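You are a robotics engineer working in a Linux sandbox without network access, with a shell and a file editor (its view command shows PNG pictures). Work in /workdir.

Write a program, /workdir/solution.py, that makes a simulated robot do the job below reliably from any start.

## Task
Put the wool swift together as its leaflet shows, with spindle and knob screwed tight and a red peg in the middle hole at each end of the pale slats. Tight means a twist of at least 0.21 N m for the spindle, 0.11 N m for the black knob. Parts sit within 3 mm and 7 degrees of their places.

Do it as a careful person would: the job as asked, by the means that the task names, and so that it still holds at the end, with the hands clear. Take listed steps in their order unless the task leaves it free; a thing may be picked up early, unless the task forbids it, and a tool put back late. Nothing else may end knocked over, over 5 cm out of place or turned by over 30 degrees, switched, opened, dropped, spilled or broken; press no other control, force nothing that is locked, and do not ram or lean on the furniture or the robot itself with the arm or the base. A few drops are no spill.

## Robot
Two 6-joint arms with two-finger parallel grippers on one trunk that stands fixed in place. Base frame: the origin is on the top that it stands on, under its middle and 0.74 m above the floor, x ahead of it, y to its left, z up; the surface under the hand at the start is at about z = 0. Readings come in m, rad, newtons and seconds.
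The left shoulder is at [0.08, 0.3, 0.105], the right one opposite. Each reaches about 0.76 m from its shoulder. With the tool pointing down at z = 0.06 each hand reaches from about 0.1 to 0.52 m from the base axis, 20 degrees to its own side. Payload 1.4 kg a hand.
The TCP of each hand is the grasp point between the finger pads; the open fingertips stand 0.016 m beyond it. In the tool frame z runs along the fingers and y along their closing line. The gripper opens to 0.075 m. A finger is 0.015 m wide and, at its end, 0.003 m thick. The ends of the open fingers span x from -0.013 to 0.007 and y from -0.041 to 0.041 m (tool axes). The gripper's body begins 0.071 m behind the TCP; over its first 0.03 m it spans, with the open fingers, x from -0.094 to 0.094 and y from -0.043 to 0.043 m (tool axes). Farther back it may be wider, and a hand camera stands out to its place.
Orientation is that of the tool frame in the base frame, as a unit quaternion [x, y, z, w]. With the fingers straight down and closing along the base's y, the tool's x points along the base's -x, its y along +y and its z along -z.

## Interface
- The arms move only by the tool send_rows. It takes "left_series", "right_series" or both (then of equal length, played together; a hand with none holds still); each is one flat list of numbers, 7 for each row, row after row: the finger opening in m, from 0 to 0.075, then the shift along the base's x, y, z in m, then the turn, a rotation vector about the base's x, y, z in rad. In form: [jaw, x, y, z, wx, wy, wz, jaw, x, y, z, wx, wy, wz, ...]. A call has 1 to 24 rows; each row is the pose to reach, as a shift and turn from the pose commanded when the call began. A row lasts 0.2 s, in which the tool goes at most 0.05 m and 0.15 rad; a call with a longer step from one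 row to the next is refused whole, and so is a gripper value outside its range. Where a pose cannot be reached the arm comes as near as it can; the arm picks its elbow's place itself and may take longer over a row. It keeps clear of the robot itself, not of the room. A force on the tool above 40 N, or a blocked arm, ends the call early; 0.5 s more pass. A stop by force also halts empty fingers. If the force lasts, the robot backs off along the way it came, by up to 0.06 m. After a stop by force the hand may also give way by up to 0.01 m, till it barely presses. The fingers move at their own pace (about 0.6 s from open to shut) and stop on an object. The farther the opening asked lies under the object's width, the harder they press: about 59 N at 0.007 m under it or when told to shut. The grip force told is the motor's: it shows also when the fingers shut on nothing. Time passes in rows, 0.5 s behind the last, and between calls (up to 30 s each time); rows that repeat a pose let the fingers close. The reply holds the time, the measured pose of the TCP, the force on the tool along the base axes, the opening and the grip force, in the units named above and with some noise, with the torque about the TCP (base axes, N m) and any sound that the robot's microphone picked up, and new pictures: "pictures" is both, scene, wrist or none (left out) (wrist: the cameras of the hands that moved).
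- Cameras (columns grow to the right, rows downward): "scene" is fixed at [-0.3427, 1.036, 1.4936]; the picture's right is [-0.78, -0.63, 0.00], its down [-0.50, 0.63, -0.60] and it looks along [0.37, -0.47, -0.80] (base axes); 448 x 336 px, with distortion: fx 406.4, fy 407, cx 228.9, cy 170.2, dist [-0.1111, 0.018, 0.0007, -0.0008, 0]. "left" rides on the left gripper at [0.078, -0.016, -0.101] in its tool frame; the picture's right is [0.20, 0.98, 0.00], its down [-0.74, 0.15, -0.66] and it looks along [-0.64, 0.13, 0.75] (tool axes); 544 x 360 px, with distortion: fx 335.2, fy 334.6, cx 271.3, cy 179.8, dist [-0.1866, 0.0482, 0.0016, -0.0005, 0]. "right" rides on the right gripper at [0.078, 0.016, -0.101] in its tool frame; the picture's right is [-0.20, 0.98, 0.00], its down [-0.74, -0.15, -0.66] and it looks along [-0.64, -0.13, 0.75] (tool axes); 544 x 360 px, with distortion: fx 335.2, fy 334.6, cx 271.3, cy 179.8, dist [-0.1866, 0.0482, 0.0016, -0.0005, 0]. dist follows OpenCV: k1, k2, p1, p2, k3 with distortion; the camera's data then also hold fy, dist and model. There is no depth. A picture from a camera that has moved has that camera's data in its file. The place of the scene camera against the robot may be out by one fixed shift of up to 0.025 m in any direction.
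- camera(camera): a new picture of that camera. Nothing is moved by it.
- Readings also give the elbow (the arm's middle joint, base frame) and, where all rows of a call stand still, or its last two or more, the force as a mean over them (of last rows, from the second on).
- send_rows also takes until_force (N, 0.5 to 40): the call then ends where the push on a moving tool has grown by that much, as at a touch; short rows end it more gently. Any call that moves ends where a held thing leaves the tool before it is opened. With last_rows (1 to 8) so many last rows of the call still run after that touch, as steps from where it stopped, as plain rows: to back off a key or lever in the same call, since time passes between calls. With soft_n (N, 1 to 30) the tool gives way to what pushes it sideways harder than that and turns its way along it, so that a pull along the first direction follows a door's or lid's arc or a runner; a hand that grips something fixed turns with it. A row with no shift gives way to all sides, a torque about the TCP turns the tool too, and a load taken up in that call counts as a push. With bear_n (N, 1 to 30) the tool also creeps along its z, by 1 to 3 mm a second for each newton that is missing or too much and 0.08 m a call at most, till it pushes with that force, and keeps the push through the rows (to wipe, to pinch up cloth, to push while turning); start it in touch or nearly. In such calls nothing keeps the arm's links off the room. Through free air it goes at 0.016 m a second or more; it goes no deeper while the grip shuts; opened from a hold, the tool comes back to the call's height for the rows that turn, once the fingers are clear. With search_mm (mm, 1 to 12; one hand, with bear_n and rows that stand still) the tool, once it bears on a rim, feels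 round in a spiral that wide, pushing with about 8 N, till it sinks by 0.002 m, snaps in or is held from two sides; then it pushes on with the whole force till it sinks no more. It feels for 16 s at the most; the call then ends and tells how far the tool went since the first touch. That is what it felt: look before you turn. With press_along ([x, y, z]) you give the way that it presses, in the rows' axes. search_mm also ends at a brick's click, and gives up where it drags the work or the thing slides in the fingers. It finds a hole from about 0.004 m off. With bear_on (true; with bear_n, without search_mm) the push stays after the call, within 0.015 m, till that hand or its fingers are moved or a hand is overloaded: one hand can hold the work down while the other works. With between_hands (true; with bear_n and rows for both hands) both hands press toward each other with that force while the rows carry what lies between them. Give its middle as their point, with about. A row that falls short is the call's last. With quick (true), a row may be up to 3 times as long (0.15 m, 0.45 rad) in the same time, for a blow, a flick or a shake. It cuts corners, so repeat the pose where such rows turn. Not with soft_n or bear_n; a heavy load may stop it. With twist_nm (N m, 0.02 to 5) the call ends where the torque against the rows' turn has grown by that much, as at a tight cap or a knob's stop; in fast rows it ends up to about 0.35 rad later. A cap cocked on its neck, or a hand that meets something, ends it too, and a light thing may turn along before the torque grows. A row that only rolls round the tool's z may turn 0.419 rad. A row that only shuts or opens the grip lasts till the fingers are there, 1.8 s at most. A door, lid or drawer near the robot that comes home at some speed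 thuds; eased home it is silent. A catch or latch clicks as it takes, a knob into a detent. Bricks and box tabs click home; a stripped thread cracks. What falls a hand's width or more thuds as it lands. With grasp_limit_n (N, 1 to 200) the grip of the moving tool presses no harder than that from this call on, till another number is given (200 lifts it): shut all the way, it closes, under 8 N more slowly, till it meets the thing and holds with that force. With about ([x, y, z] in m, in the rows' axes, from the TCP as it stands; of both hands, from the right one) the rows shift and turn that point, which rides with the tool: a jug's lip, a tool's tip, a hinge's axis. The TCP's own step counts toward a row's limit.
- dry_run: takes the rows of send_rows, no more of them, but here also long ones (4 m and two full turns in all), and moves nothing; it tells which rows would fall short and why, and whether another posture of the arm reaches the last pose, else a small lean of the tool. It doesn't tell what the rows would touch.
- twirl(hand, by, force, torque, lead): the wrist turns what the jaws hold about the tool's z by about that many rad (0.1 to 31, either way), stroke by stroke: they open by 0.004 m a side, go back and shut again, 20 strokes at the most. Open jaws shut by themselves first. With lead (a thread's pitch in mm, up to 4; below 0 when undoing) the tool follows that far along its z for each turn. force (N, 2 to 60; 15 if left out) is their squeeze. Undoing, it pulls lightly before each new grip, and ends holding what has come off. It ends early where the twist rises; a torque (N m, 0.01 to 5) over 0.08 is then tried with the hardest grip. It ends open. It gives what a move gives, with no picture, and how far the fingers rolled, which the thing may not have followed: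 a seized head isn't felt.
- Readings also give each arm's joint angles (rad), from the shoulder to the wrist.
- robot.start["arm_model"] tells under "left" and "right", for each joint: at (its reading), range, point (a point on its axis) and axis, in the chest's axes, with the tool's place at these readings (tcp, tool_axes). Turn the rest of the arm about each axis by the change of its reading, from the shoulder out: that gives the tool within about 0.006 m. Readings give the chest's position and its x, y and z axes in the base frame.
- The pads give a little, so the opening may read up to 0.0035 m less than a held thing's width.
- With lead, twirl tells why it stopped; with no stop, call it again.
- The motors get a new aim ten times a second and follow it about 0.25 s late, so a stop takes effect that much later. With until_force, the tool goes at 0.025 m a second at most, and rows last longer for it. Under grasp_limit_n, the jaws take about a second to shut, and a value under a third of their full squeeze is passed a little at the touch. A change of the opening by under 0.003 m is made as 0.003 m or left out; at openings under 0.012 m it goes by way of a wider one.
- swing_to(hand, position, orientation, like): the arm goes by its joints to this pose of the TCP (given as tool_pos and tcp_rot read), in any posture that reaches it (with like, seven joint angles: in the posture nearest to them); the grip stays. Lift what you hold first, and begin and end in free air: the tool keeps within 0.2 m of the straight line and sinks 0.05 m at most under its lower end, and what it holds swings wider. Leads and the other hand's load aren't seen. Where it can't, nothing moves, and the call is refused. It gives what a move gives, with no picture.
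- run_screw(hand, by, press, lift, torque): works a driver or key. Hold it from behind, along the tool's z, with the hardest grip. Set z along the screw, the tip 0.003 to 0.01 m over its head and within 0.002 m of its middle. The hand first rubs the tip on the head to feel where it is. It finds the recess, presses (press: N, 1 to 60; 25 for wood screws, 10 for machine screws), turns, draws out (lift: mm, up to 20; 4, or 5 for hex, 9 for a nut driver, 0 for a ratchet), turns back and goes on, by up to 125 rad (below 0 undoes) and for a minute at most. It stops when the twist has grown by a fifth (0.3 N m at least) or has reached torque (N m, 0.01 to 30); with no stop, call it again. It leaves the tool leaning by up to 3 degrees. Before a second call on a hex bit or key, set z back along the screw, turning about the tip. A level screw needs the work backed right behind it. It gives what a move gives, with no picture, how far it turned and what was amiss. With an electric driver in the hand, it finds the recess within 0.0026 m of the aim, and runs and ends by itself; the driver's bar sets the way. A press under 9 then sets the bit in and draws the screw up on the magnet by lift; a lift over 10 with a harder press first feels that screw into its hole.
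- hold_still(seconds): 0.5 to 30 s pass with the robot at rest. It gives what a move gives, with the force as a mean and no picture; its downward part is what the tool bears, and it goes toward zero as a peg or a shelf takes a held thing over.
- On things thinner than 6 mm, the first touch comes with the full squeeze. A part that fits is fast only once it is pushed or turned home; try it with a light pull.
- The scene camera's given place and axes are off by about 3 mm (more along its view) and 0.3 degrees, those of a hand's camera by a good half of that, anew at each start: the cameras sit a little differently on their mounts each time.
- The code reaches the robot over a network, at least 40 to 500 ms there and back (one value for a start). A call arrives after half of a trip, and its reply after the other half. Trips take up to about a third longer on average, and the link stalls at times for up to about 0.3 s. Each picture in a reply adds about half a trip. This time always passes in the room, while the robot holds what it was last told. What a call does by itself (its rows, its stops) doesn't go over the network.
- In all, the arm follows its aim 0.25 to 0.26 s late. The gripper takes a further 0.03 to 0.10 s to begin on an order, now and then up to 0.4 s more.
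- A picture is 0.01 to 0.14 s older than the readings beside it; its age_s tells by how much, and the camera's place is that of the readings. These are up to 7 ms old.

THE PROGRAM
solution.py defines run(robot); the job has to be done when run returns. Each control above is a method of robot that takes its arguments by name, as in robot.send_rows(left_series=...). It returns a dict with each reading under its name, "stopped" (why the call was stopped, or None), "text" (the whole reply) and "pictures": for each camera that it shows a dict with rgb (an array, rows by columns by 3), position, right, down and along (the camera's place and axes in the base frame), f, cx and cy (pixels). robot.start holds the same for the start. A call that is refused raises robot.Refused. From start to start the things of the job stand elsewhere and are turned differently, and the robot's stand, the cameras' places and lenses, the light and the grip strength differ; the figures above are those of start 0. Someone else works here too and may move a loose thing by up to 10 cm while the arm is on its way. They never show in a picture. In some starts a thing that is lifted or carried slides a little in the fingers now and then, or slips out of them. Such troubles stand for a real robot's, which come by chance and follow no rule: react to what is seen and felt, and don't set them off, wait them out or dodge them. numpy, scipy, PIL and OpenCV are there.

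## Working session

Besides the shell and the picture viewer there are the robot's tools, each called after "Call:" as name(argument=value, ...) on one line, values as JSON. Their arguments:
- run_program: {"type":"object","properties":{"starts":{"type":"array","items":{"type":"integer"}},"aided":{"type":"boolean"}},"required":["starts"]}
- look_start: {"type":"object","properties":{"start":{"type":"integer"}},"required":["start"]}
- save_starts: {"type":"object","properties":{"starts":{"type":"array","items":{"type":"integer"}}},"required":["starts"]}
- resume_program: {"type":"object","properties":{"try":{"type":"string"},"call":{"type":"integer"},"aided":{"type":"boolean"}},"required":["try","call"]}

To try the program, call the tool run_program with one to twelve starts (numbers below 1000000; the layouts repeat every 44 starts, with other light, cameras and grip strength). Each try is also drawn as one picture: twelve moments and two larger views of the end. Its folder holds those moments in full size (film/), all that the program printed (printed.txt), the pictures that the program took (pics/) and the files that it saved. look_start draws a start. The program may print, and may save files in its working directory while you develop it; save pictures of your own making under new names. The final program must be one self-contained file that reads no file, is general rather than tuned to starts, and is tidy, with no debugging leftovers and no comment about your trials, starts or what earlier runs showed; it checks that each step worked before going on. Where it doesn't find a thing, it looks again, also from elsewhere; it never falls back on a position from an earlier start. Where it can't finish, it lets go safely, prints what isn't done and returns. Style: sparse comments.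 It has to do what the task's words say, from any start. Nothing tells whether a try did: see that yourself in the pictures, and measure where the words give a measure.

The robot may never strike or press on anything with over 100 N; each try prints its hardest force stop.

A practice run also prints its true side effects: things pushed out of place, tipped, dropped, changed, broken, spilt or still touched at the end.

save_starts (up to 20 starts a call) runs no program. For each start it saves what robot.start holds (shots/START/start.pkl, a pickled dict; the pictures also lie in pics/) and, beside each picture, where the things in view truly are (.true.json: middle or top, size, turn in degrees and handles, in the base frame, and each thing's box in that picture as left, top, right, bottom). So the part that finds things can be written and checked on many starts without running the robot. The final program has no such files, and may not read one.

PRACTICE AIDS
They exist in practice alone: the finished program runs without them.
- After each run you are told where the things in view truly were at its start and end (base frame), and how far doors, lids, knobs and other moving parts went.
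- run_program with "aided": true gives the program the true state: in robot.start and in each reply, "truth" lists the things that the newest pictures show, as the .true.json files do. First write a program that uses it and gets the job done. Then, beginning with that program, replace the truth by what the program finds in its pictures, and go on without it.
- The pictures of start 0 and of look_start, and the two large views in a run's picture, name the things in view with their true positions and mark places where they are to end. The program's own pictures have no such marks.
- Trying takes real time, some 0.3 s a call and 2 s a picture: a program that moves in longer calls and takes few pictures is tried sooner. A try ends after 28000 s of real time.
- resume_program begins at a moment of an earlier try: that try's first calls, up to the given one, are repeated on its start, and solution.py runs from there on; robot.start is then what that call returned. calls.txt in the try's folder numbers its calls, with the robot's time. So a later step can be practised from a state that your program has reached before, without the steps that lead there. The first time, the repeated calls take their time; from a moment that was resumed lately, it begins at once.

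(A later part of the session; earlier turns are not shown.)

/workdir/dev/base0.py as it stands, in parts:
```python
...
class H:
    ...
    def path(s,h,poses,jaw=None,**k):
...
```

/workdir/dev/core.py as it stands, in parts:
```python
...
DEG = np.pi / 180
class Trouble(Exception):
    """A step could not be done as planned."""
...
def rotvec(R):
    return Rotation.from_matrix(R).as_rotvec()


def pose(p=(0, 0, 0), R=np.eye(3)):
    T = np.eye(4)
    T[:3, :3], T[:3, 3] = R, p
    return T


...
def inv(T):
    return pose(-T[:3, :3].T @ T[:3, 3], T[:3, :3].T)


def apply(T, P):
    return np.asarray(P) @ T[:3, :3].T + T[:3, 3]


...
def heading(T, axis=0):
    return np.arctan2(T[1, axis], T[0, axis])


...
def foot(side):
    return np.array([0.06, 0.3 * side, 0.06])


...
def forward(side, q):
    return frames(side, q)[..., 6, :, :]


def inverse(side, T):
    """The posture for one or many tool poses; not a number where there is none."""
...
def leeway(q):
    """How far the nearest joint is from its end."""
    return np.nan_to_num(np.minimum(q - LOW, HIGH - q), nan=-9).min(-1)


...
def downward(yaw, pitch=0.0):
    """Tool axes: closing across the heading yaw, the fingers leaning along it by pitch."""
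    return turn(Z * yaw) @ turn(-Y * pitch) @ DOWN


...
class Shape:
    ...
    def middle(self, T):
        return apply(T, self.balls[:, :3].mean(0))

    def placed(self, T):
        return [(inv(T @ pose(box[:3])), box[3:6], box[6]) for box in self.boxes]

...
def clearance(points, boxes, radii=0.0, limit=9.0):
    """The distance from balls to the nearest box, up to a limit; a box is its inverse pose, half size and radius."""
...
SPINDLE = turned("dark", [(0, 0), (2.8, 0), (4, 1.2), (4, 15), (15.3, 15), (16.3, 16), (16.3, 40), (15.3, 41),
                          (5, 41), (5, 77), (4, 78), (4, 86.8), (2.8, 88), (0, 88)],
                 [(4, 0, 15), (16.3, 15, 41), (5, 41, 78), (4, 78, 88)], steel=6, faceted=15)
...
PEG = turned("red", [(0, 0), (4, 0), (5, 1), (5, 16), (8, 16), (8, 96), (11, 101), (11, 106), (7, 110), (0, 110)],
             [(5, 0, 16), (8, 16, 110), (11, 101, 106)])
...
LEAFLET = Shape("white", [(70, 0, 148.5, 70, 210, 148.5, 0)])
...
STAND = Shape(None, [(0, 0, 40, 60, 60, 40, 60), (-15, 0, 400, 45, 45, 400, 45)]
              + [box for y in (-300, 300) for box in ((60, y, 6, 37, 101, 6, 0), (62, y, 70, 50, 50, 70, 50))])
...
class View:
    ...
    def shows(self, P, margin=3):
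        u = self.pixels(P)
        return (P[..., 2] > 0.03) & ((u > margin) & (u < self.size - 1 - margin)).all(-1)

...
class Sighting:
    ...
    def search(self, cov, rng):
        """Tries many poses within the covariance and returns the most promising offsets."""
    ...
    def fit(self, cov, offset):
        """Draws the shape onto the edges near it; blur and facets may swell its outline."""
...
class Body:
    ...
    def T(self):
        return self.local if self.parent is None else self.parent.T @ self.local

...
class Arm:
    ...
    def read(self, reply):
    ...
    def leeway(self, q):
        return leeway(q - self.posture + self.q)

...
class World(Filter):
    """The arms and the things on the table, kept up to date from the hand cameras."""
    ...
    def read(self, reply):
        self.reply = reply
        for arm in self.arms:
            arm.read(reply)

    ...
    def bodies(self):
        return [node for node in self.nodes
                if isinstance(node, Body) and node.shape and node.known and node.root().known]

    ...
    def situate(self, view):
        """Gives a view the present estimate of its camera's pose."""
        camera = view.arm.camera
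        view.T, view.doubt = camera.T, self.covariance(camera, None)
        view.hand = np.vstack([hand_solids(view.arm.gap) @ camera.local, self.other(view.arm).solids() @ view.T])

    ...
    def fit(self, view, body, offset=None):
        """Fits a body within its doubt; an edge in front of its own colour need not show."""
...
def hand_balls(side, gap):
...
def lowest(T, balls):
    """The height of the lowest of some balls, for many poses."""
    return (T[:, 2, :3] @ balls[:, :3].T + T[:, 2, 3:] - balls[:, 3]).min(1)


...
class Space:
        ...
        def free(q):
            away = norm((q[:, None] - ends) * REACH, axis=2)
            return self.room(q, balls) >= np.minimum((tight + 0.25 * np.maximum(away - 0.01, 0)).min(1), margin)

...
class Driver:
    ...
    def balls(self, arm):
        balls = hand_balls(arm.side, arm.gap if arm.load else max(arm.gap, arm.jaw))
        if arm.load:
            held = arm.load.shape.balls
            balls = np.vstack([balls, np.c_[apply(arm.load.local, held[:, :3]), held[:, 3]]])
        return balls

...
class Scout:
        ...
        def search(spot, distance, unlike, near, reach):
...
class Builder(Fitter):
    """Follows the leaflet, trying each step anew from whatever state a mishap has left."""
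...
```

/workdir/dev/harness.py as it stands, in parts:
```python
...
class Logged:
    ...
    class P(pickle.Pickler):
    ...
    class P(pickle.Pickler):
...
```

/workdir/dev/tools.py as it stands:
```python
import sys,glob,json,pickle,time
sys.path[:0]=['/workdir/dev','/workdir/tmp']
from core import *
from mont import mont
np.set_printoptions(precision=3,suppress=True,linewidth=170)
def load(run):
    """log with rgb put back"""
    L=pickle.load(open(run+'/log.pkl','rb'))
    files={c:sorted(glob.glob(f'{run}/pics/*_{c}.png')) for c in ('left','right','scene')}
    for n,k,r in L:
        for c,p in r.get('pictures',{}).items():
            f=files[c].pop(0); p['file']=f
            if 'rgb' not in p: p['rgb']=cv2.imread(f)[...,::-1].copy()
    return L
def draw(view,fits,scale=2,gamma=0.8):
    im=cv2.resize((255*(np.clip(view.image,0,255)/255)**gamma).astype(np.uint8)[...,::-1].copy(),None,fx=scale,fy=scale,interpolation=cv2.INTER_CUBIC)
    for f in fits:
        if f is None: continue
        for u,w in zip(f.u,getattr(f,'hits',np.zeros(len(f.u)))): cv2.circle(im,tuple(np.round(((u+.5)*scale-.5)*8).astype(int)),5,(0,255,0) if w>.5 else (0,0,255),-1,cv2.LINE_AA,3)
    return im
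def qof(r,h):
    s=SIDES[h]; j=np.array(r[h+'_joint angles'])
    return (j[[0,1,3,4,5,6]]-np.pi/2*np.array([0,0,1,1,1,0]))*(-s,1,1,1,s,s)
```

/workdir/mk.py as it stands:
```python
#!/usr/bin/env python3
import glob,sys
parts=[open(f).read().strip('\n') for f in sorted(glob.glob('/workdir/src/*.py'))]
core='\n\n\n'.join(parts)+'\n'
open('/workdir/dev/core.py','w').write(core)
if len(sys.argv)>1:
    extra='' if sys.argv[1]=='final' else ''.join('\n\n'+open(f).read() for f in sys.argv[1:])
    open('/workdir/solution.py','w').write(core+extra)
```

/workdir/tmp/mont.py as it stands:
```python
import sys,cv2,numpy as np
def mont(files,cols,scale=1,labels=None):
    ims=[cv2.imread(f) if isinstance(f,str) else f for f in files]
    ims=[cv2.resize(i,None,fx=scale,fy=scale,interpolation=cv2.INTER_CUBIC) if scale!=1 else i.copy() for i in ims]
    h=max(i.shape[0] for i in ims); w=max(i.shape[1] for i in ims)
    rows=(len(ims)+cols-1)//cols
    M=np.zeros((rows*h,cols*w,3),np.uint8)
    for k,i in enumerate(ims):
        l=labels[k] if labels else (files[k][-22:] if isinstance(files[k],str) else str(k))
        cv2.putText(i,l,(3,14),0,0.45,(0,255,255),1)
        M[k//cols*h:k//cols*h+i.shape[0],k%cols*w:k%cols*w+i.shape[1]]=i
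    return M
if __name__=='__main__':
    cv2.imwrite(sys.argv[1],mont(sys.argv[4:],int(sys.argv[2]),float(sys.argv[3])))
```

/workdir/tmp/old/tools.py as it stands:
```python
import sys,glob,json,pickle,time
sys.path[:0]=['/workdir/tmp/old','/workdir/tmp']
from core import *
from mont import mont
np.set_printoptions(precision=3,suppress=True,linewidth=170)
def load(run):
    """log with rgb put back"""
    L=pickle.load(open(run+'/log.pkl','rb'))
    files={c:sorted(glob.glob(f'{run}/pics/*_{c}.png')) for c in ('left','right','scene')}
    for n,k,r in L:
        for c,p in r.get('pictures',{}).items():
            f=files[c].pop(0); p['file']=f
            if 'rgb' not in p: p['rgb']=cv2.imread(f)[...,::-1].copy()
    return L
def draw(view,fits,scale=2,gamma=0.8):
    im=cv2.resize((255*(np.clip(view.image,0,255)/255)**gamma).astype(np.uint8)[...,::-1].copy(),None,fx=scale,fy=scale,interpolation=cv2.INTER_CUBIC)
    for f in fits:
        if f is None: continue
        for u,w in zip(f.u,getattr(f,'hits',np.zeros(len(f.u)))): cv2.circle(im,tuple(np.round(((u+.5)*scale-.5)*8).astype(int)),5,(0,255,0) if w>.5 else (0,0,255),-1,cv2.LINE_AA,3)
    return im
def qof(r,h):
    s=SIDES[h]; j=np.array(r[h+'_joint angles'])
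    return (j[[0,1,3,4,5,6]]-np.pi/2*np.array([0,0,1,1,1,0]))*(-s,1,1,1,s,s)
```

```bash
cd /workdir && cat > dev/g3.py <<'E'
def main(robot):
    world = World(robot.start); rng = np.random.default_rng(2); out = []
    stand = STAND.placed(np.eye(4))
    def room(side, q):
        b = hand_balls(side, 0.075)
        return clearance(apply(forward(side, q), b[:, :3]), stand, b[:, 3]).min()
    while len(out) < 420:
        arm = world.arms[len(out) % 2]; side = arm.side
        centre = [foot(side), foot(side), foot(side), np.zeros(3), foot(-side)][rng.integers(5)] * (1, 1, 0)
        a = rng.uniform(-2, 2); way = np.array([np.cos(a), np.sin(a), 0])
        R = downward(rng.uniform(-np.pi, np.pi), rng.uniform(-0.9, 1.2)); z = rng.choice([rng.uniform(0.015, 0.06), rng.uniform(0.02, 0.25)])
        Ts = np.array([pose(centre + way * r + Z * z, R) for r in np.arange(0.3, 0.03, -0.004)])
        q = inverse(side, Ts); ok = leeway(q) > 0.05
        if ok.sum() < 20: continue
        d = np.array([room(side, x) if k else np.nan for x, k in zip(q, ok)])
        i = np.flatnonzero(d < 0.058)
        if not len(i): continue
        i = i[0]; Q = q[i:i + 19]
        if len(Q) < 19 or not ok[i:i + 19].all() or d[i] < 0.05 or lowest(Ts[i:i + 1], hand_balls(side, 0.075))[0] < 0: continue
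        far = Q[0] + (0, 0, -0.3, 0, 0, 0)
        Q = np.vstack([np.linspace(arm.q, far, 5)[1:], Q[:1], Q])
        s = forward(side, arm.q)
        series = {arm.name + '_series': [float(v) for T in forward(side, Q) for v in (0.075, *(T - s)[:3, 3], *rotvec(T[:3, :3] @ s[:3, :3].T))]}
        try: r = robot.robot.dry_run(**series)
        except robot.Refused as e: r = {'text': 'REFUSED ' + str(e)}
        out.append((side, Q, r['text']))
    pickle.dump(out, open('guard.pkl', 'wb'))
E
./mk.py dev/harness.py dev/g3.py
```

```text
(no output)
```

Call:
run_program(starts=[3])

```text
start 3: the program ran to its end; ended at 204 s after 420 calls; force stops 0; side effects: none; picture: runs/026_start3/film.png
truly, at the start (base frame, m): threaded base slat middle [0.387, 0.028, 0.009], turned 30.0 degrees; dark cross slat middle [0.335, 0.175, 0.009], turned 177.0 degrees; pale swift slat middle [0.381, 0.313, 0.009], turned 178.0 degrees; pale swift slat middle [0.283, 0.413, 0.009], turned -167.0 degrees; red peg middle [0.411, -0.261, 0.065], turned 90.0 degrees; red peg middle [0.468, -0.262, 0.065], turned 88.0 degrees; red peg middle [0.409, -0.321, 0.065], turned 88.0 degrees; red peg middle [0.466, -0.322, 0.065], turned 88.0 degrees; bearing disc middle [0.352, -0.452, 0.005], turned -68.0 degrees; bearing disc middle [0.498, -0.13, 0.005], turned 100.0 degrees; spindle middle [0.297, -0.28, 0.016], turned -179.0 degrees; black knob middle [0.216, -0.306, 0.014], turned 119.0 degrees; peg block middle [0.409, -0.291, 0.013], turned -92.0 degrees; wool swift leaflet middle [0.643, -0.016, 0.133], turned -88.0 degrees; turned column middle [0.463, -0.62, 0.04], turned 90.0 degrees
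truly, at the end (base frame, m): threaded base slat middle [0.387, 0.028, 0.009], turned 30.0 degrees; dark cross slat middle [0.335, 0.175, 0.009], turned 177.0 degrees; pale swift slat middle [0.381, 0.313, 0.009], turned 178.0 degrees; pale swift slat middle [0.283, 0.413, 0.009], turned -167.0 degrees; red peg middle [0.411, -0.261, 0.065], turned 90.0 degrees; red peg middle [0.468, -0.262, 0.065], turned 88.0 degrees; red peg middle [0.409, -0.321, 0.065], turned 88.0 degrees; red peg middle [0.466, -0.322, 0.065], turned 88.0 degrees; bearing disc middle [0.352, -0.452, 0.005], turned -68.0 degrees; bearing disc middle [0.498, -0.13, 0.005], turned 100.0 degrees; spindle middle [0.297, -0.28, 0.016], turned -179.0 degrees; black knob middle [0.216, -0.306, 0.014], turned 119.0 degrees; peg block middle [0.409, -0.291, 0.013], turned -92.0 degrees; wool swift leaflet middle [0.643, -0.016, 0.133], turned -88.0 degrees; turned column middle [0.463, -0.62, 0.04], turned 90.0 degrees
```

```bash
cd /workdir && cat > tmp/g4.py <<'E'
import sys; sys.path.insert(0,'dev')
from core import *
import pickle,re,collections
np.set_printoptions(precision=3, suppress=True, linewidth=170)
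o=pickle.load(open('runs/026_start3/guard.pkl','rb'))
stand=STAND.placed(np.eye(4))
names=['drum','pole','rplate','rfoot','lplate','lfoot']
c=collections.Counter(); rows=collections.defaultdict(list)
for side,Q,t in o:
    m=re.search(r'\(row (\d+): ([^;]*);',t)
    if not m: c[t[:40]]+=1; 
    else: c[m.group(2)]+=1
    b=hand_balls(side,0.075)
    k=int(m.group(1))-1 if m else 23
    if m and 'body' not in m.group(2): continue
    if k<4: c['early']+=1; continue
    T=forward(side,Q[k]); P=apply(T,b[:,:3])
    d=np.array([clearance(P,[s],b[:,3]) for s in stand]); i,j=np.unravel_index(d.argmin(),d.shape)
    rows[names[i][1:] if i>1 else names[i], 'own' if (i>3)==(side>0) else 'oth', bool(m)].append((d.min(),b[j,2],b[j,0],P[j,2],k))
print(c)
for k,v in rows.items():
    v=np.array(v); print(k,len(v),np.percentile(v[:,0],[0,10,50,90,100])*1000)
    if k[2]:
        for lo,hi in ((-.3,-.1),(-.1,-.07),(-.07,-.02),(-.02,.1)):
            w=v[(v[:,1]>lo)&(v[:,1]<=hi)]
            if len(w): print('    z',lo,hi,len(w),np.percentile(w[:,0],[0,10,50,90,100])*1000)
E
python3 tmp/g4.py
```

```text
Counter({"the arm would meet the robot's body": 268, 'every row is in reach': 114, 'the arm would meet the other arm': 19, 'joint 6 at its end (1 is at the shoulder)': 14, 'joint 4 at its end (1 is at the shoulder)': 4, 'early': 3, 'joint 4, 6 at its end (1 is at the shoulder)': 1})
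('foot', 'own', True) 182 [-13.513  -2.084   8.217  14.781  33.478]
    z -0.3 -0.1 66 [-13.513  -3.159   7.2    13.389  33.478]
    z -0.1 -0.07 5 [ 4.768  4.872  7.523 10.816 12.583]
    z -0.07 -0.02 87 [-11.266  -1.036  11.213  16.052  29.042]
    z -0.02 0.1 24 [-10.063  -9.271   1.591   9.726  17.219]
('plate', 'own', True) 80 [-2.772  2.637 17.426 31.2   41.496]
    z -0.3 -0.1 9 [ 2.286  7.637 20.642 30.573 36.906]
    z -0.07 -0.02 10 [ 3.318  9.651 19.258 34.295 35.215]
    z -0.02 0.1 61 [-2.772  2.481 15.62  30.111 41.496]
('drum', 'own', False) 12 [-16.034 -10.594  -2.69   30.71   41.017]
('pole', 'own', False) 13 [-15.943 -15.632  -1.528  25.316  52.853]
('drum', 'oth', False) 18 [-16.495  -8.447   6.986  42.556  66.358]
('foot', 'own', False) 48 [-12.679  -1.743  15.161  37.613  55.91 ]
('pole', 'oth', False) 12 [-16.077 -13.246   4.032  36.443  54.051]
('plate', 'own', False) 11 [ 1.073  7.019 22.295 45.737 46.569]
('drum', 'own', True) 1 [-10.872 -10.872 -10.872 -10.872 -10.872]
    z -0.07 -0.02 1 [-10.872 -10.872 -10.872 -10.872 -10.872]
('drum', 'oth', True) 2 [-11.225 -11.213 -11.166 -11.119 -11.107]
    z -0.02 0.1 2 [-11.225 -11.213 -11.166 -11.119 -11.107]
```

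```bash
cd /workdir && cat > tmp/g5.py <<'E'
import sys; sys.path.insert(0,'dev')
from core import *
import pickle,re,collections
from scipy.optimize import minimize
np.set_printoptions(precision=1, suppress=True, linewidth=170)
o=pickle.load(open('runs/026_start3/guard.pkl','rb'))
bad=[];good=[]
for side,Q,t in o:
    m=re.search(r'\(row (\d+): ([^;]*);',t)
    k=int(m.group(1))-1 if m else 24
    if k<5: continue
    b=hand_balls(side,0.075)
    def P(k): 
        p=apply(forward(side,Q[k]),b[:,:3]); p[:,1]=p[:,1]*side-0.3; p[:,0]-=0.06; return p
    if norm(P(min(k,23))[:,:2],axis=1).min()>0.16: continue
    good.append(P(k-1))
    if m and 'body' in m.group(2): bad.append(P(k))
bad=np.array(bad);good=np.array(good); r=b[:,3]
def D(x,P):
    boxes=[(inv(pose((x[0],0,x[1]/2))),np.array([x[2],x[3],x[1]/2]),0),(inv(pose((x[4],0,x[5]/2))),np.array([x[6],x[7],x[5]/2]),min(x[8],x[6],x[7]))]
    return clearance(P,boxes,r).min(1)-x[9]
def f(x):
    x=x/1000
    return (np.abs(np.maximum(D(x,bad),0)).sum()+np.abs(np.minimum(D(x,good),0)).sum())*1000
best=None
for x0 in ([0,12,37,101,2,140,50,50,50,15],[0,40,37,101,2,140,40,40,10,15],[0,60,37,101,2,160,40,50,10,10]):
    res=minimize(f,x0,method='Powell',options=dict(maxfev=1500)); x=res.x
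    print(x,res.fun,len(bad),np.percentile(D(x/1000,bad),[0,10,50,90,98,100])*1000,np.percentile(D(x/1000,good),[0,2,10,50])*1000)
im=np.full((500,1000,3),255,np.uint8)
for p in good:
    for q,rr in zip(p,r):
        if q[2]-rr<0.05: cv2.circle(im,(int(250+q[0]*2000),int(250-q[1]*2000)),int(rr*2000),(200,120,120),1)
        if abs(q[0])-rr<0.02: cv2.circle(im,(int(750+q[1]*2000),int(480-q[2]*2000)),int(rr*2000),(200,120,120),1)
cv2.rectangle(im,(250-74,250-202),(250+74,250+202),(0,0,255)); cv2.circle(im,(254,250),100,(0,0,255))
cv2.rectangle(im,(750-202,480),(750+202,480-24),(0,0,255)); cv2.rectangle(im,(650,480),(850,200),(0,0,255))
cv2.imwrite('tmp/a.png',im)
E
OMP_NUM_THREADS=1 python3 tmp/g5.py
```

```text
[ -0.   43.8  17.3  86.2   3.2 120.6  35.9  40.6  50.   20. ] 927.6139297683404 262 [-21.8  -8.8  -1.2   5.   12.3  24.6] [-20.1 -14.2  -5.5   3. ]
[ -1.3  43.   16.7  83.1   3.6 119.5  32.3  37.5  36.4  23.1] 916.8443879375402 262 [-21.9  -8.8  -1.4   4.4  12.1  24.1] [-20.  -14.2  -5.5   2.7]
[ -0.2  43.   16.9  86.2   3.6 120.8  34.6  40.5  34.9  20.3] 926.6136890432668 262 [-21.5  -8.7  -1.1   4.9  12.1  24.6] [-19.5 -13.8  -5.4   3.1]
```

View /workdir/tmp/a.png

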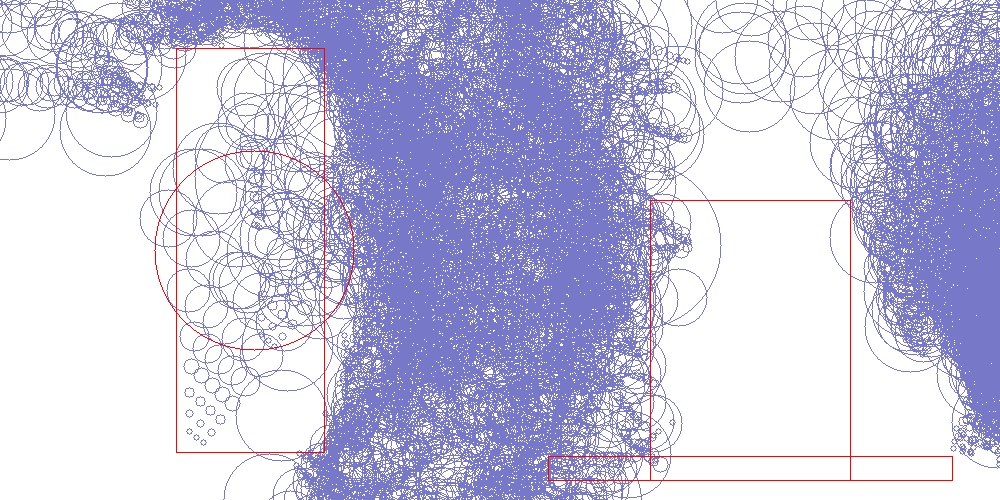

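```bash
cd /workdir && ls shots | head -3; ls shots/8 shots/8/pics; python3 - <<'E'
import json,glob,numpy as np
for s in range(44):
    fs=glob.glob(f'shots/{s}/**/*scene*.true.json',recursive=True)
    if not fs: continue
    t=json.load(open(fs[0]))
    if s==0: print(str(t)[:500])
    t=t if isinstance(t,list) else t.get('things',t)
    out=[]
    for o in t:
        m=o.get('middle') or o.get('top')
        if m is None: continue
        d=min(np.hypot(m[0]-.06,m[1]-y) for y in (.3,-.3))
        if d<0.15: out.append((o['name'][:12],round(m[0],3),round(m[1],3),round(d,3)))
    if out: print(s,out)
E
./dbg 025_start8 | grep -n "knob\|DONE" | head -20
```

```text
0
1
10
shots/8:
pics
start.pkl

shots/8/pics:
000_left.json
000_left.png
000_left.true.json
000_right.json
000_right.png
000_right.true.json
000_scene.json
000_scene.png
000_scene.true.json
{'time_s': 0.0, 'things': [{'name': 'threaded base slat', 'centre': [0.362, 0.272, 0.009], 'size': [0.28, 0.034, 0.018], 'yaw': 159.0, 'tilt': 0, 'foot_top_z': [0.0, 0.018], 'box': [199, 159, 236, 208]}, {'name': 'dark cross slat', 'centre': [0.286, 0.388, 0.009], 'size': [0.28, 0.034, 0.018], 'yaw': 177.0, 'tilt': 180, 'foot_top_z': [0.0, 0.018], 'box': [186, 187, 239, 232]}, {'name': 'pale swift slat', 'centre': [0.475, 0.51, 0.009], 'size': [0.34, 0.034, 0.018], 'yaw': -178.0, 'tilt': 0, 'foo
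5:21 DONE survey
19:37 DONE base slat
95:107 DONE cross slat
177:255 DONE spindle
209:302 DONE disc
235:336 DONE lower pale slat
288:406 DONE upper pale slat
312:437 DONE disc
314:437 fetch knob 5.7427 5.142
318:441 fetch knob 6.9573 5.1601
322:445 fetch knob 8.467 5.174
325:447 fetch knob 8.4579 5.1231
328:449 fetch knob 8.4585 5.1295
331:451 fetch knob 8.4588 5.3294
334:453 fetch knob 8.462 5.5282
337:455 fetch knob 8.4628 5.1325
```

```bash
cd /workdir && python3 - <<'E'
import json,glob,numpy as np
for s in range(44):
    fs=glob.glob(f'shots/{s}/**/*scene*.true.json',recursive=True)
    if not fs: continue
    t=json.load(open(fs[0]))['things']
    out=[]
    for o in t:
        m=o['centre']
        d=min(np.hypot(m[0]-.06,m[1]-y) for y in (.3,-.3))
        if d<0.17: out.append((o['name'][:12],round(m[0],3),round(m[1],3),round(d,3)))
    if out: print(s,out)
E
./dbg 025_start8 "DONE disc" | awk '/DONE upper/{s=1} s' | sed -n '25,200p' | grep -v "^[0-9]* \(align\|seen\|sink\|settle\)" | cut -c1-150 | head -70; grep -m3 "kno\[" runs/025_start8/dbg.txt | cut -c1-300
```

```text
2 [('black knob', 0.214, -0.361, np.float64(0.166))]
3 [('black knob', 0.216, -0.306, np.float64(0.156))]
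5 [('black knob', 0.124, -0.16, np.float64(0.154))]
7 [('black knob', 0.158, -0.224, np.float64(0.124))]
8 [('black knob', 0.162, -0.286, np.float64(0.103))]
9 [('bearing disc', 0.22, 0.332, np.float64(0.163))]
13 [('black knob', 0.217, -0.335, np.float64(0.161))]
14 [('black knob', 0.17, -0.299, np.float64(0.11))]
15 [('bearing disc', 0.191, -0.254, np.float64(0.139))]
17 [('spindle', 0.224, -0.324, np.float64(0.166)), ('black knob', 0.019, -0.455, np.float64(0.16))]
18 [('black knob', 0.185, -0.303, np.float64(0.125))]
21 [('bearing disc', 0.133, 0.19, np.float64(0.132)), ('black knob', 0.133, -0.176, np.float64(0.144))]
22 [('black knob', 0.18, -0.378, np.float64(0.143))]
25 [('black knob', 0.177, -0.193, np.float64(0.159))]
28 [('bearing disc', 0.189, -0.308, np.float64(0.129))]
29 [('spindle', 0.16, -0.176, np.float64(0.159)), ('black knob', 0.023, -0.172, np.float64(0.133))]
31 [('black knob', 0.165, -0.361, np.float64(0.121))]
32 [('spindle', 0.201, -0.342, np.float64(0.147))]
34 [('black knob', 0.132, -0.19, np.float64(0.131))]
37 [('black knob', 0.16, -0.232, np.float64(0.121))]
40 [('bearing disc', 0.214, 0.27, np.float64(0.157))]
42 [('black knob', 0.122, -0.19, np.float64(0.126))]
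43 [('bearing disc', 0.115, 0.176, np.float64(0.136)), ('black knob', 0.182, -0.233, np.float64(0.139)), ('yellow cotto', 0.188, -0.375, np.float64(0.148))]
437 DONE disc
437 bas[197,106,0] kno[160,-285,0] peg[365,-148,9] peg[394,-95,9] peg[414,-176,9] peg[444,-124,9] blo[379,-121,-1] lea[511,170,0]
437 fetch knob 5.7427 5.142
437 hold right [ 2.36 0. 26.64] -0.3 0.052
440 < send_rows None right hand out of reach, approached as far as the arm can: row 10 (row 10: the arm would meet the robot's body; short by 0.014 m 
440 TROUBLE a pose was out of reach
441 fetch knob 6.9573 5.1601
441 hold right [ 2.36 0. 26.64] -0.3 0.052
442 < send_rows None right hand out of reach, approached as far as the arm can: row 2 (row 2: the arm would meet the robot's body; short by 0.007 m an
442 TROUBLE a pose was out of reach
445 fetch knob 8.467 5.174
446 < send_rows None right hand out of reach, approached as far as the arm can: row 10 (row 10: the arm would meet the robot's body; short by 0.016 m 
446 TROUBLE a pose was out of reach
447 fetch knob 8.4579 5.1231
448 < send_rows None right hand out of reach, approached as far as the arm can: row 1 (row 1: the arm would meet the robot's body; short by 0.014 m an
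448 TROUBLE a pose was out of reach
449 fetch knob 8.4585 5.1295
450 < send_rows None right hand out of reach, approached as far as the arm can: row 1 (row 1: the arm would meet the robot's body; short by 0.015 m an
450 TROUBLE a pose was out of reach
451 fetch knob 8.4588 5.3294
452 < send_rows None right hand out of reach, approached as far as the arm can: row 1 (row 1: the arm would meet the robot's body; short by 0.014 m an
452 TROUBLE a pose was out of reach
453 fetch knob 8.462 5.5282
454 < send_rows None right hand out of reach, approached as far as the arm can: row 1 (row 1: the arm would meet the robot's body; short by 0.013 m an
454 TROUBLE a pose was out of reach
455 fetch knob 8.4628 5.1325
456 < send_rows None right hand out of reach, approached as far as the arm can: row 1 (row 1: the arm would meet the robot's body; short by 0.014 m an
456 TROUBLE a pose was out of reach
456 run:2409 | main:2418 | build:2328 | persist:2129 | persist:2124 | install:2231 | fetch:2183 | move:2164 | pick:1863 | grip:1825 | travel:1664 | fo
456 real 1263 cpu 102
 21    30 bas[297,252,0] cro[316,263,0] low[365,530,0] upp[355,635,0] spi[262,-116,16] kno[160,-287,0] dis[203,-51,0] dis[355,125,0] peg[364,-146,10] peg[393,-94,10] peg[413,-175,10] peg[443,-123,10] blo[377,-119,0] lea[507,171,0]
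 37    85 bas[197,126,0] cro[316,263,0] low[364,529,0] upp[354,634,0] spi[262,-116,16] kno[160,-287,0] dis[203,-51,0] dis[355,125,0] peg[363,-147,10] peg[393,-95,10] peg[412,-175,10] peg[442,-123,10] blo[377,-120,0] lea[507,170,0]
107   194 bas[205,108,-1] low[365,528,0] upp[357,623,0] spi[265,-123,12] kno[160,-287,0] dis[202,-51,0] dis[363,119,0] peg[364,-148,9] peg[394,-96,10] peg[414,-177,10] peg[443,-125,10] blo[378,-121,0] lea[510,169,0]
```

```bash
cd /workdir && cat > tmp/g6.py <<'E'
import sys; sys.path.insert(0,'dev')
from core import *
import pickle,re,collections
from scipy.optimize import least_squares
np.set_printoptions(precision=1, suppress=True, linewidth=170)
o=pickle.load(open('runs/026_start3/guard.pkl','rb'))
S=[];free=[]
for side,Q,t in o:
    m=re.search(r'\(row (\d+): ([^;]*);',t)
    k=int(m.group(1))-1 if m else 24
    if k<5: continue
    b=hand_balls(side,0.075)
    def P(k): 
        p=apply(forward(side,Q[k]),b[:,:3]); p[:,1]=p[:,1]*side-0.3; p[:,0]-=0.06; return p
    if norm(P(min(k,23))[:,:2],axis=1).min()>0.16: continue
    if m and 'body' in m.group(2): S.append(((P(k)+P(k-1))/2,Q[k]*(side,1,1,1,side,side)))
    else: free.append((P(k-1),Q[k-1]*(side,1,1,1,side,side)))
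PS=np.array([s[0] for s in S]); QS=np.array([s[1] for s in S]); r=b[:,3]
grp=np.digitize(-b[:,2],[0.005,0.03,0.07,0.09]); grp[-5]=4; grp[-4]=5; grp[-3:]=6
def boxd(P,c,h,rr):
    d=abs(P-c)-h
    return norm(np.maximum(d,0),axis=-1)+np.minimum(d.max(-1),0)-rr
def DD(x,P,Q):
    x=x/1000
    a=boxd(P,np.array([x[0],0,0]),x[1:4],0.02)
    c=boxd(P,np.array([x[4],0,0]),np.array([x[5],x[6],x[7]]),x[8])
    return np.stack([a,c],1)-r-np.r_[0,x[9:15]][grp]
f=lambda x:DD(x,PS,QS).min((1,2))*1000
res=least_squares(lambda x:np.r_[f(x),0.1*x[9:]],[0,17,86,43,3,5,5,90,50,0,0,0,0,0,0],loss='soft_l1',f_scale=2,diff_step=1e-2,x_scale=5); x=res.x
print(x); e=f(x); print(np.percentile(e,[0,2,10,50,90,98,100]))
D=DD(x,PS,QS).reshape(len(PS),-1); i,j=np.unravel_index(D.argmin(1),(2,len(r)))
for a in range(2):
    for g in range(7):
        w=e[(i==a)&(grp[j]==g)]
        if len(w): print(a,g,len(w),np.percentile(w,[0,10,50,90,100]))
for k in np.argsort(-e)[:12]: print(round(e[k],1),i[k],b[j[k]]*1000,PS[k,j[k]]*1000,QS[k]*10)
E
OMP_NUM_THREADS=1 python3 tmp/g6.py
```

```text
[ -1.3  17.2  84.   41.4   2.5  -7.6  -3.2 112.7  64.7   3.1   4.1   0.    0.    0.    0.9]
[-20.6 -14.5  -7.3   0.1   5.5  11.1  16.7]
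0 0 33 [-5.1 -3.8  2.9  8.1 11.1]
0 1 21 [-4.5 -3.7  0.2  5.2  6.7]
0 2 33 [-9.8 -5.9 -0.9  3.6  6. ]
0 6 12 [-9.1 -8.7 -3.   2.3  3.5]
1 0 17 [-15.2 -14.8  -4.3   2.9   4.3]
1 1 4 [-9.4 -8.7 -6.4  0.2  2.7]
1 2 80 [-20.6  -7.    1.    4.9   7.6]
1 6 62 [-19.4  -7.2   0.8   8.6  16.7]
16.7 1 [  80.   16. -108.   23.] [ 75.1 -13.3 178.9] [ 0.6  0.7  7.7 -2.9 -0.1  0.1]
14.8 1 [  80.   16. -108.   23.] [ 72.6  -3.9 180.4] [ 1.3 -0.3  7.5 -3.1  0.1 -0.2]
12.9 1 [  80.   16. -108.   23.] [ 61.  -42.2 174.8] [-6.5  0.2  7.6 -3.3  0.6 -1.2]
12.1 1 [  80.   16. -108.   23.] [ 81.   -0.7 164.7] [ 1.2  0.5  7.5 -3.8  0.2 -0.4]
11.9 1 [  80.   16. -108.   23.] [ 44.9  67.1 164.3] [ 7.1  1.   7.8 -3.7  1.3 -2.3]
11.1 0 [ 5.  39.  14.4  1.5] [ 43.5 100.7  46.3] [ 5.2 -0.3  7.6 -2.6  1.  -1.9]
11.0 1 [  80.   16. -108.   23.] [ 76.2 -27.3 161.4] [-6.5  0.8  7.9 -3.9  1.4 -2.6]
9.1 0 [ 5.  39.  14.4  1.5] [  1.4 109.2  58.7] [17.1  2.6  5.2 -1.4 -2.2  2.8]
9.0 0 [  5.  -39.   14.4   1.5] [ 46.4 -68.3  42.8] [-9.7  1.5  6.8 -2.4  1.5 -2.2]
8.8 1 [  80.   16. -108.   23.] [ 63.2  37.5 168.9] [ 2.3 -0.3  7.9 -3.8  1.  -2.5]
8.2 0 [  5.  -39.   14.4   1.5] [ -2.9 113.4  45.9] [ 15.8  -4.6   8.4  -4.5  -1.2 -10.5]
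7.9 0 [  5.  -39.   14.4   1.5] [-32.8 109.6  24.9] [14.7 -0.   7.6 -3.9  0.2 -0.4]
```

```bash
cd /workdir && ./dbg 025_start43 "DONE survey" 170 | grep -v "^[0-9]* \(align\|settle\)" | head -90
```

```text
21 DONE survey
21 bas[283,189,0] cro[260,381,0] low[271,459,0] upp[244,572,0] spi[150,-11,16] kno[181,-231,0] dis[315,13,0] dis[115,179,0] peg[235,-139,10] peg[231,-79,10] peg[292,-135,
21 site [247.5 162.5] 45.0
21 fetch base slat 0.5839 inf
21 hold left [33. 0. 18.5] 0.0 0.054
24 flip base slat [0.82 0.79]
28 grip 0.0334 0.034
37 DONE base slat
37 bas[247,162,0] cro[258,381,0] low[270,459,0] upp[242,571,0] spi[150,-11,16] kno[181,-231,0] dis[315,13,0] dis[115,179,0] peg[235,-140,10] peg[231,-80,10] peg[292,-136,
37 fetch cross slat 0.1709 inf
37 hold left [30.91 0. 19.29] 0.2 0.054
39 flip cross slat [1. 0.76]
43 grip 0.0334 0.034
46 < send_rows stopped in row 6 (left hand): the held thing left the tool
46 TROUBLE stopped in row 6 (left hand): the held thing left the tool
51 watch right 1.3274 [ 0.29 0.74 -0.61] 0.3406
52 v21 r upp:321,0.74,0.7,4 !bas:231,0.18,0.3,6
52 search cross slat True [285.63 308.86 0. ] [-0. -0. 1.] [(1.8), (2.0), (2.0), (0.8)]
55 watch left 1.1852 [ 0.47 -0.64 -0.61] 0.2198
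56 v22 l !bas:270,0.15,0.4,5
56 followed base slat [171.09 133.72 0. ]
56 search cross slat True [285.65 308.89 0. ] [-0. -0. 1.] [(5.8)]
62 grip 0.0388 0.04
66 v28 l Mcro:51,0.88,0.6,1
71 fetch cross slat 0.1631 inf
71 hold left [33. 0. 18.5] 0.0 0.054
73 flip cross slat [0.99 0.8 ]
77 grip 0.0334 0.034
82 v33 l bas:27,0.78,1.0,18
84 watch right 2.1529 [ 0.09 0.89 -0.44] 0.4682
86 v34 r cro:269,0.85,0.5,36 !bas:226,0.43,0.3,11 !upp:173,0.45,0.2,10 low:126,0.65,0.5,0 Mpeg:78,0.79,0.8,4 Mpeg:106,0.84,0.9,3 Mpeg:71,0.82,0.8,0
86 seen right [ 11.83 -30.86 18.67] [0.42 0.55 0.4 ]
87 v35 l Mcro:95,0.96,1.0,3 !bas:57,0.64,0.0,1 blo:55,0.74,1.0,6
87 seen left [ 11.68 -30.25 21.49] [0.5 0.54 0.52]
95 < send_rows None left hand out of reach, approached as far as the arm can: row 1 (row 1: the arm would meet the robot's body; short by 0.02 m and 0.052 rad)
95 TROUBLE a pose was out of reach
99 < send_rows None left hand out of reach, approached as far as the arm can: row 1 (row 1: the arm would meet the robot's body; short by 0.017 m and 0.017 rad)
99 TROUBLE a pose was out of reach
101 < send_rows None left hand out of reach, approached as far as the arm can: row 1 (row 1: the arm would meet the robot's body; short by 0.017 m and 0.017 rad)
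101 TROUBLE a pose was out of reach
103 < send_rows None left hand out of reach, approached as far as the arm can: row 1 (row 1: the arm would meet the robot's body; short by 0.017 m and 0.017 rad)
103 TROUBLE a pose was out of reach
105 < send_rows None left hand out of reach, approached as far as the arm can: row 1 (row 1: the arm would meet the robot's body; short by 0.017 m and 0.017 rad)
105 TROUBLE a pose was out of reach
107 < send_rows None left hand out of reach, approached as far as the arm can: row 1 (row 1: the arm would meet the robot's body; short by 0.017 m and 0.017 rad)
107 TROUBLE a pose was out of reach
109 < send_rows None left hand out of reach, approached as far as the arm can: row 1 (row 1: the arm would meet the robot's body; short by 0.017 m and 0.017 rad)
109 TROUBLE a pose was out of reach
109 run:2409 | main:2418 | build:2328 | persist:2129 | persist:2123 | recover:2144 | withdraw:1926 | line:1673 | follow:1619 <run_path>.Stopped: a pose was out of reach
109 real 368 cpu 47
```

```bash
cd /workdir && cat vw; grep " v\(19\|2[0-9]\|3[0-9]\) " runs/025_start43/dbg.txt | cut -c1-140; ./vw 025_start43 3 0.42 20 21 22 23 33 34; cat runs/025_start43/*.txt | grep -i "truly, at the end" | cut -c1-300
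```

```text
#!/usr/bin/env python3
# vw run cols scale n...
import sys,glob; sys.path.insert(0,'/workdir/tmp')
import cv2; from mont import mont
d=sorted(glob.glob(f'/workdir/runs/{sys.argv[1]}*'))[-1]; s=float(sys.argv[3])
cv2.imwrite('/workdir/tmp/a.png',mont([cv2.resize(cv2.imread(f'{d}/v{int(n):03d}.jpg'),None,fx=s/2,fy=s/2,interpolation=cv2.INTER_AREA) for n in sys.argv[4:]],int(sys.argv[2]),labels=sys.argv[4:]))
 41    86 v19 l 
 45    91 v20 l 
 52   107 v21 r upp:321,0.74,0.7,4 !bas:231,0.18,0.3,6
 56   122 v22 l !bas:270,0.15,0.4,5
 56   122 v23 l 
 56   122 v24 l 
 58   131 v25 l 
 60   133 v26 l 
 64   138 v27 l 
 66   143 v28 l Mcro:51,0.88,0.6,1
 71   149 v29 l 
 73   152 v30 l 
 75   154 v31 l 
 79   158 v32 l 
 82   167 v33 l bas:27,0.78,1.0,18
 86   176 v34 r cro:269,0.85,0.5,36 !bas:226,0.43,0.3,11 !upp:173,0.45,0.2,10 low:126,0.65,0.5,0 Mpeg:78,0.79,0.8,4 Mpeg:106,0.84,0.9,3 Mpeg
 87   176 v35 l Mcro:95,0.96,1.0,3 !bas:57,0.64,0.0,1 blo:55,0.74,1.0,6
```

View /workdir/tmp/a.png

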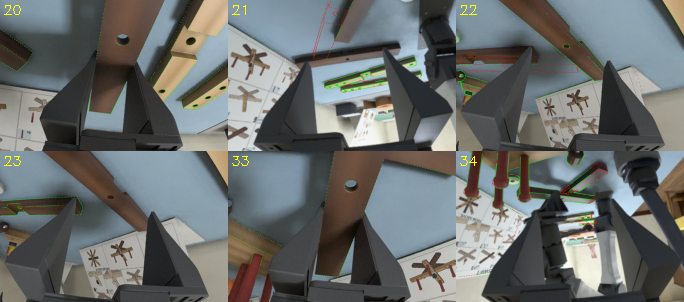

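```bash
cd /workdir && ./vw 025_start43 2 0.9 28 33 34 35; python3 - <<'E'
import pickle,numpy as np,sys
sys.path.insert(0,'dev')
from core import *
np.set_printoptions(precision=1,suppress=True,linewidth=170)
F=pickle.load(open('runs/025_start43/fits.pkl','rb'))
for i,(n,arm,T,q,play,armT,fits) in enumerate(F):
    for name,ok,fT,info in fits:
        if name=='base slat' and n>36: print(i+1,n,arm,ok,(T@fT)[:3,3]*1000,round(heading(T@fT)/DEG,1))
E
ls runs/025_start43 | grep -v "^v\|^w" 
```

```text
17 37 left True [247.4 161.9   0. ] 45.2
18 39 left True [247.8 162.   -0. ] 45.1
19 41 left True [247.9 162.   -0. ] 45.1
20 45 left True [247.8 162.   -0. ] 45.1
21 52 right False [248.1 162.6   1.3] 47.1
22 56 left False [249.1 165.2  -0.3] 46.4
23 56 left True [170.9 133.3  -0. ] 46.5
24 56 left True [170.9 133.2  -0. ] 46.5
25 58 left True [170.7 133.3  -0. ] 46.5
26 60 left True [170.7 133.4   0. ] 46.5
27 64 left True [170.8 133.4   0.1] 46.5
30 73 left True [170.6 133.5   0. ] 46.5
31 75 left True [170.6 133.5   0. ] 46.5
32 79 left True [170.5 133.4   0. ] 46.5
33 82 left True [172.1 133.9   0.1] 47.1
34 86 right False [169.9 132.8  -1.1] 46.8
35 87 left False [171.2 132.9   0.3] 46.4
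calls.txt
ck_21.pkl
ck_37.pkl
dbg.txt
film
film.png
fits.pkl
log.pkl
pics
printed.txt
solution.py
```

View /workdir/tmp/a.png

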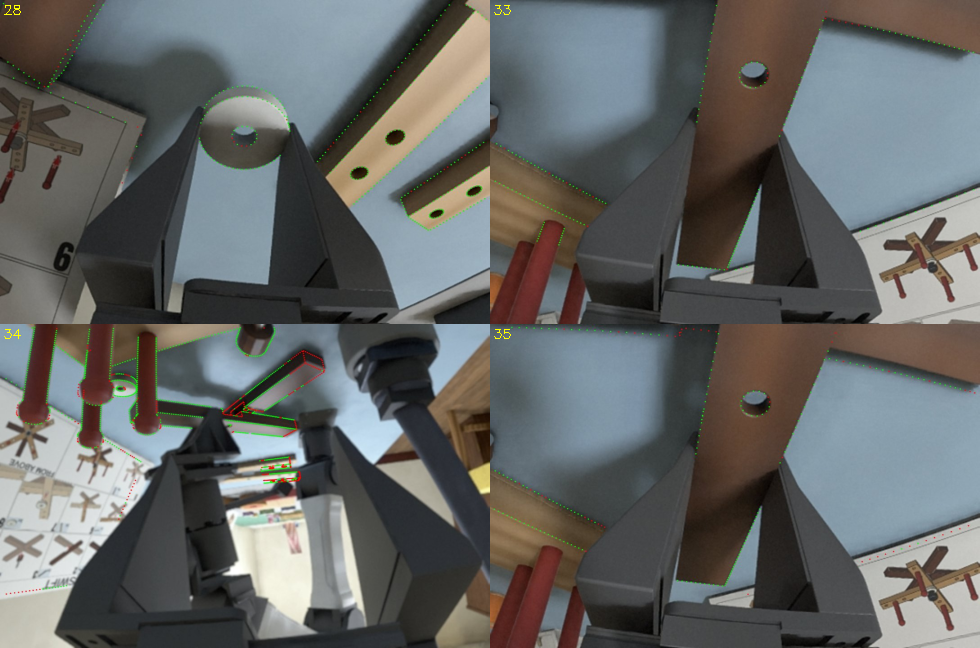

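```bash
cd /workdir && cat > tmp/sv.py <<'E'
# replay of the survey on logged runs:  sv.py RUN...
import sys; sys.path.insert(0,'/workdir/dev')
from tools import *
import os
class Over(Exception): pass
class Replay:
    Refused=Over
    def __init__(s,run):
        L=pickle.load(open(run+'/log.pkl','rb'))[:24]
        files={c:sorted(glob.glob(f'{run}/pics/*_{c}.png')) for c in ('left','right','scene')}
        for n,k,r in L:
            for c,p in r.get('pictures',{}).items(): p['rgb']=cv2.imread(files[c].pop(0))[...,::-1].copy()
        s.start=L[0][2]; s.L=L[1:22]
    def __getattr__(s,name):
        def call(**k):
            if not s.L: raise Trouble('log over')
            n,_,r=s.L.pop(0); assert n==name,(n,name); return r
        return call
def truth(run):
    s=int(run.split('start')[1])%44
    out={}
    for f in glob.glob(f'/workdir/shots/{s if s!=23 else 67}/pics/*.true.json'):
        for o in json.load(open(f))['things']: out[(o['name'],tuple(o['centre']))]=o
    return list(out.values())
V=os.environ.get('V')
def survey(run):
    job=Builder(Replay(run)); w=job.world
    job.locate=lambda b:None
    obs=World.observe
    log=[]
    def observe(self,view,*a,**k):
        seen=obs(self,view,*a,**k); log.append(view)
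        if V: print(view.arm.name[0],' '.join(f"{'' if b in seen else '!'}{b.name[:3]}:{f.count},{f.support:.2f},{f.surprise:.0f}" for b,f in view.fits.items() if f))
        return seen
    World.observe=observe
    try: job.survey()
    finally: World.observe=obs
    return job,log
if __name__=='__main__':
    for run in sys.argv[1:]:
        t0=time.time(); job,log=survey(run); w=job.world; T=truth(run); out=[]
        for b in w.nodes:
            if isinstance(b,Body) and b.shape and b.shape not in (PEG,LEAFLET):
                if not b.known: out.append(b.name[:3]+':MISSING'); continue
                p=b.shape.middle(b.T) if b.shape is not SPINDLE else apply(b.T,Z*0.044)
                key={'bas':'threaded','cro':'dark cross','low':'pale','upp':'pale','spi':'spindle','kno':'knob','dis':'disc','blo':'block'}[b.name[:3]]
                d=min([norm(np.array(o['centre'][:2])-p[:2]) for o in T if key in o['name']],default=np.nan)
                out.append(f'{b.name[:3]}:{d*1000:.0f}')
        chi=[round(float(norm(a.errors[:36]/np.maximum(a.SPREAD[:36],1e-6))),1) for a in w.arms]
        # residual check: how well everything fits afterwards
        last=w.reply; bad=tot=0
        for view in dict.fromkeys(log):
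            w.read(view.reply); w.situate(view)
            for b in w.bodies():
                if b.shape is not LEAFLET and view.shows(apply(inv(view.T)@b.T,b.shape.balls[:,:3])).any():
                    f=w.fit(view,b)
                    if f and f.count>60: tot+=1; bad+=f.support<0.7
        print(run[5:],' '.join(out),'chi',chi,f'bad {bad}/{tot}',f'{time.time()-t0:.0f}s',flush=True)
E
export OMP_NUM_THREADS=1; (python3 tmp/sv.py runs/025_start{22,3,5,8} runs/023_start{1,21} & python3 tmp/sv.py runs/025_start{12,13,32,43} runs/023_start{3,8}; wait)
```

```text
025_start12 bas:4 cro:3 low:3 upp:3 spi:3 kno:2 dis:2 dis:3 blo:nan chi [4.9, 6.1] bad 2/41 16s
025_start22 bas:9 cro:4 low:41 upp:39 spi:7 kno:6 dis:18 dis:MISSING blo:nan chi [16.7, 5.3] bad 9/44 20s
025_start13 bas:2 cro:3 low:5 upp:6 spi:3 kno:2 dis:3 dis:156 blo:2 chi [5.9, 4.5] bad 0/45 17s
025_start3 bas:3 cro:2 low:3 upp:3 spi:2 kno:3 dis:3 dis:2 blo:2 chi [7.8, 15.0] bad 0/40 18s
025_start32 bas:2 cro:2 low:2 upp:1 spi:3 kno:2 dis:2 dis:3 blo:1 chi [6.0, 10.9] bad 2/41 16s
025_start5 bas:1 cro:1 low:2 upp:3 spi:3 kno:2 dis:2 dis:362 blo:nan chi [4.5, 10.2] bad 1/45 14s
025_start43 bas:2 cro:2 low:2 upp:3 spi:2 kno:2 dis:1 dis:3 blo:nan chi [6.4, 2.8] bad 2/42 14s
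025_start8 bas:2 cro:206 low:4 upp:5 spi:2 kno:3 dis:1 dis:2 blo:nan chi [10.9, 7.2] bad 0/42 16s
023_start3 bas:3 cro:3 low:4 upp:4 spi:2 kno:3 dis:4 dis:4 blo:2 chi [6.9, 16.2] bad 0/40 17s
023_start1 bas:3 cro:3 low:4 upp:4 spi:4 kno:3 dis:1 dis:2 blo:nan chi [5.5, 4.1] bad 0/40 13s
023_start21 bas:227 cro:220 low:9 upp:10 spi:3 kno:5 dis:4 dis:7 blo:nan chi [13.1, 7.3] bad 4/41 15s
023_start8 bas:3 cro:212 low:4 upp:6 spi:1 kno:4 dis:1 dis:3 blo:nan chi [10.6, 8.5] bad 2/41 18s
```

```bash
cd /workdir && export OMP_NUM_THREADS=1; V=1 python3 tmp/sv.py runs/025_start22; ./vw 025_start22 3 0.6 1 3 5 7 9 11; ls runs | cut -d_ -f1 | uniq -c | tr '\n' ' '
```

```text
l low:241,0.97,32 upp:154,0.87,6
r blo:196,0.97,2 peg:108,0.98,0 peg:107,0.97,0 peg:72,0.92,0 lea:48,1.00,3 peg:26,1.00,0
l upp:471,0.63,1 low:333,0.74,26 !lea:50,0.48,0 cro:37,0.89,0
r 
l upp:493,0.75,11 low:361,0.79,19 !cro:181,0.25,0
r cro:355,0.97,5 !low:254,0.46,6 !upp:241,0.99,60 bas:137,1.00,1 lea:49,1.00,7
l !low:251,0.45,1 !cro:227,0.33,2 upp:155,0.59,3 !bas:59,0.20,0 !lea:28,0.45,4
r bas:238,0.96,5 peg:91,0.98,1 peg:96,0.95,2 blo:76,0.82,0 lea:67,0.93,5
l bas:264,0.85,42 !cro:142,0.39,4 !lea:78,0.25,1
r bas:221,0.93,19 blo:148,0.96,5 peg:106,0.96,2 peg:125,0.76,0 peg:91,0.89,0 peg:120,0.96,0
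l blo:219,0.82,42 bas:258,0.97,11 peg:118,0.90,6 peg:118,0.84,6 peg:99,0.84,9 peg:110,0.88,5 !lea:46,0.96,51
r blo:132,0.94,24 bas:40,1.00,1
025_start22 bas:9 cro:4 low:41 upp:39 spi:7 kno:6 dis:18 dis:MISSING blo:nan chi [16.7, 5.3] bad 9/44 20s
      1 002       1 005       1 006       1 007       2 008       1 009      10 010       1 011       1 012       1 013       1 014       1 015       1 016       1 017       1 018       1 019       1 020       1 021       1 022       4 023       1 024       8 025       1 026 
```

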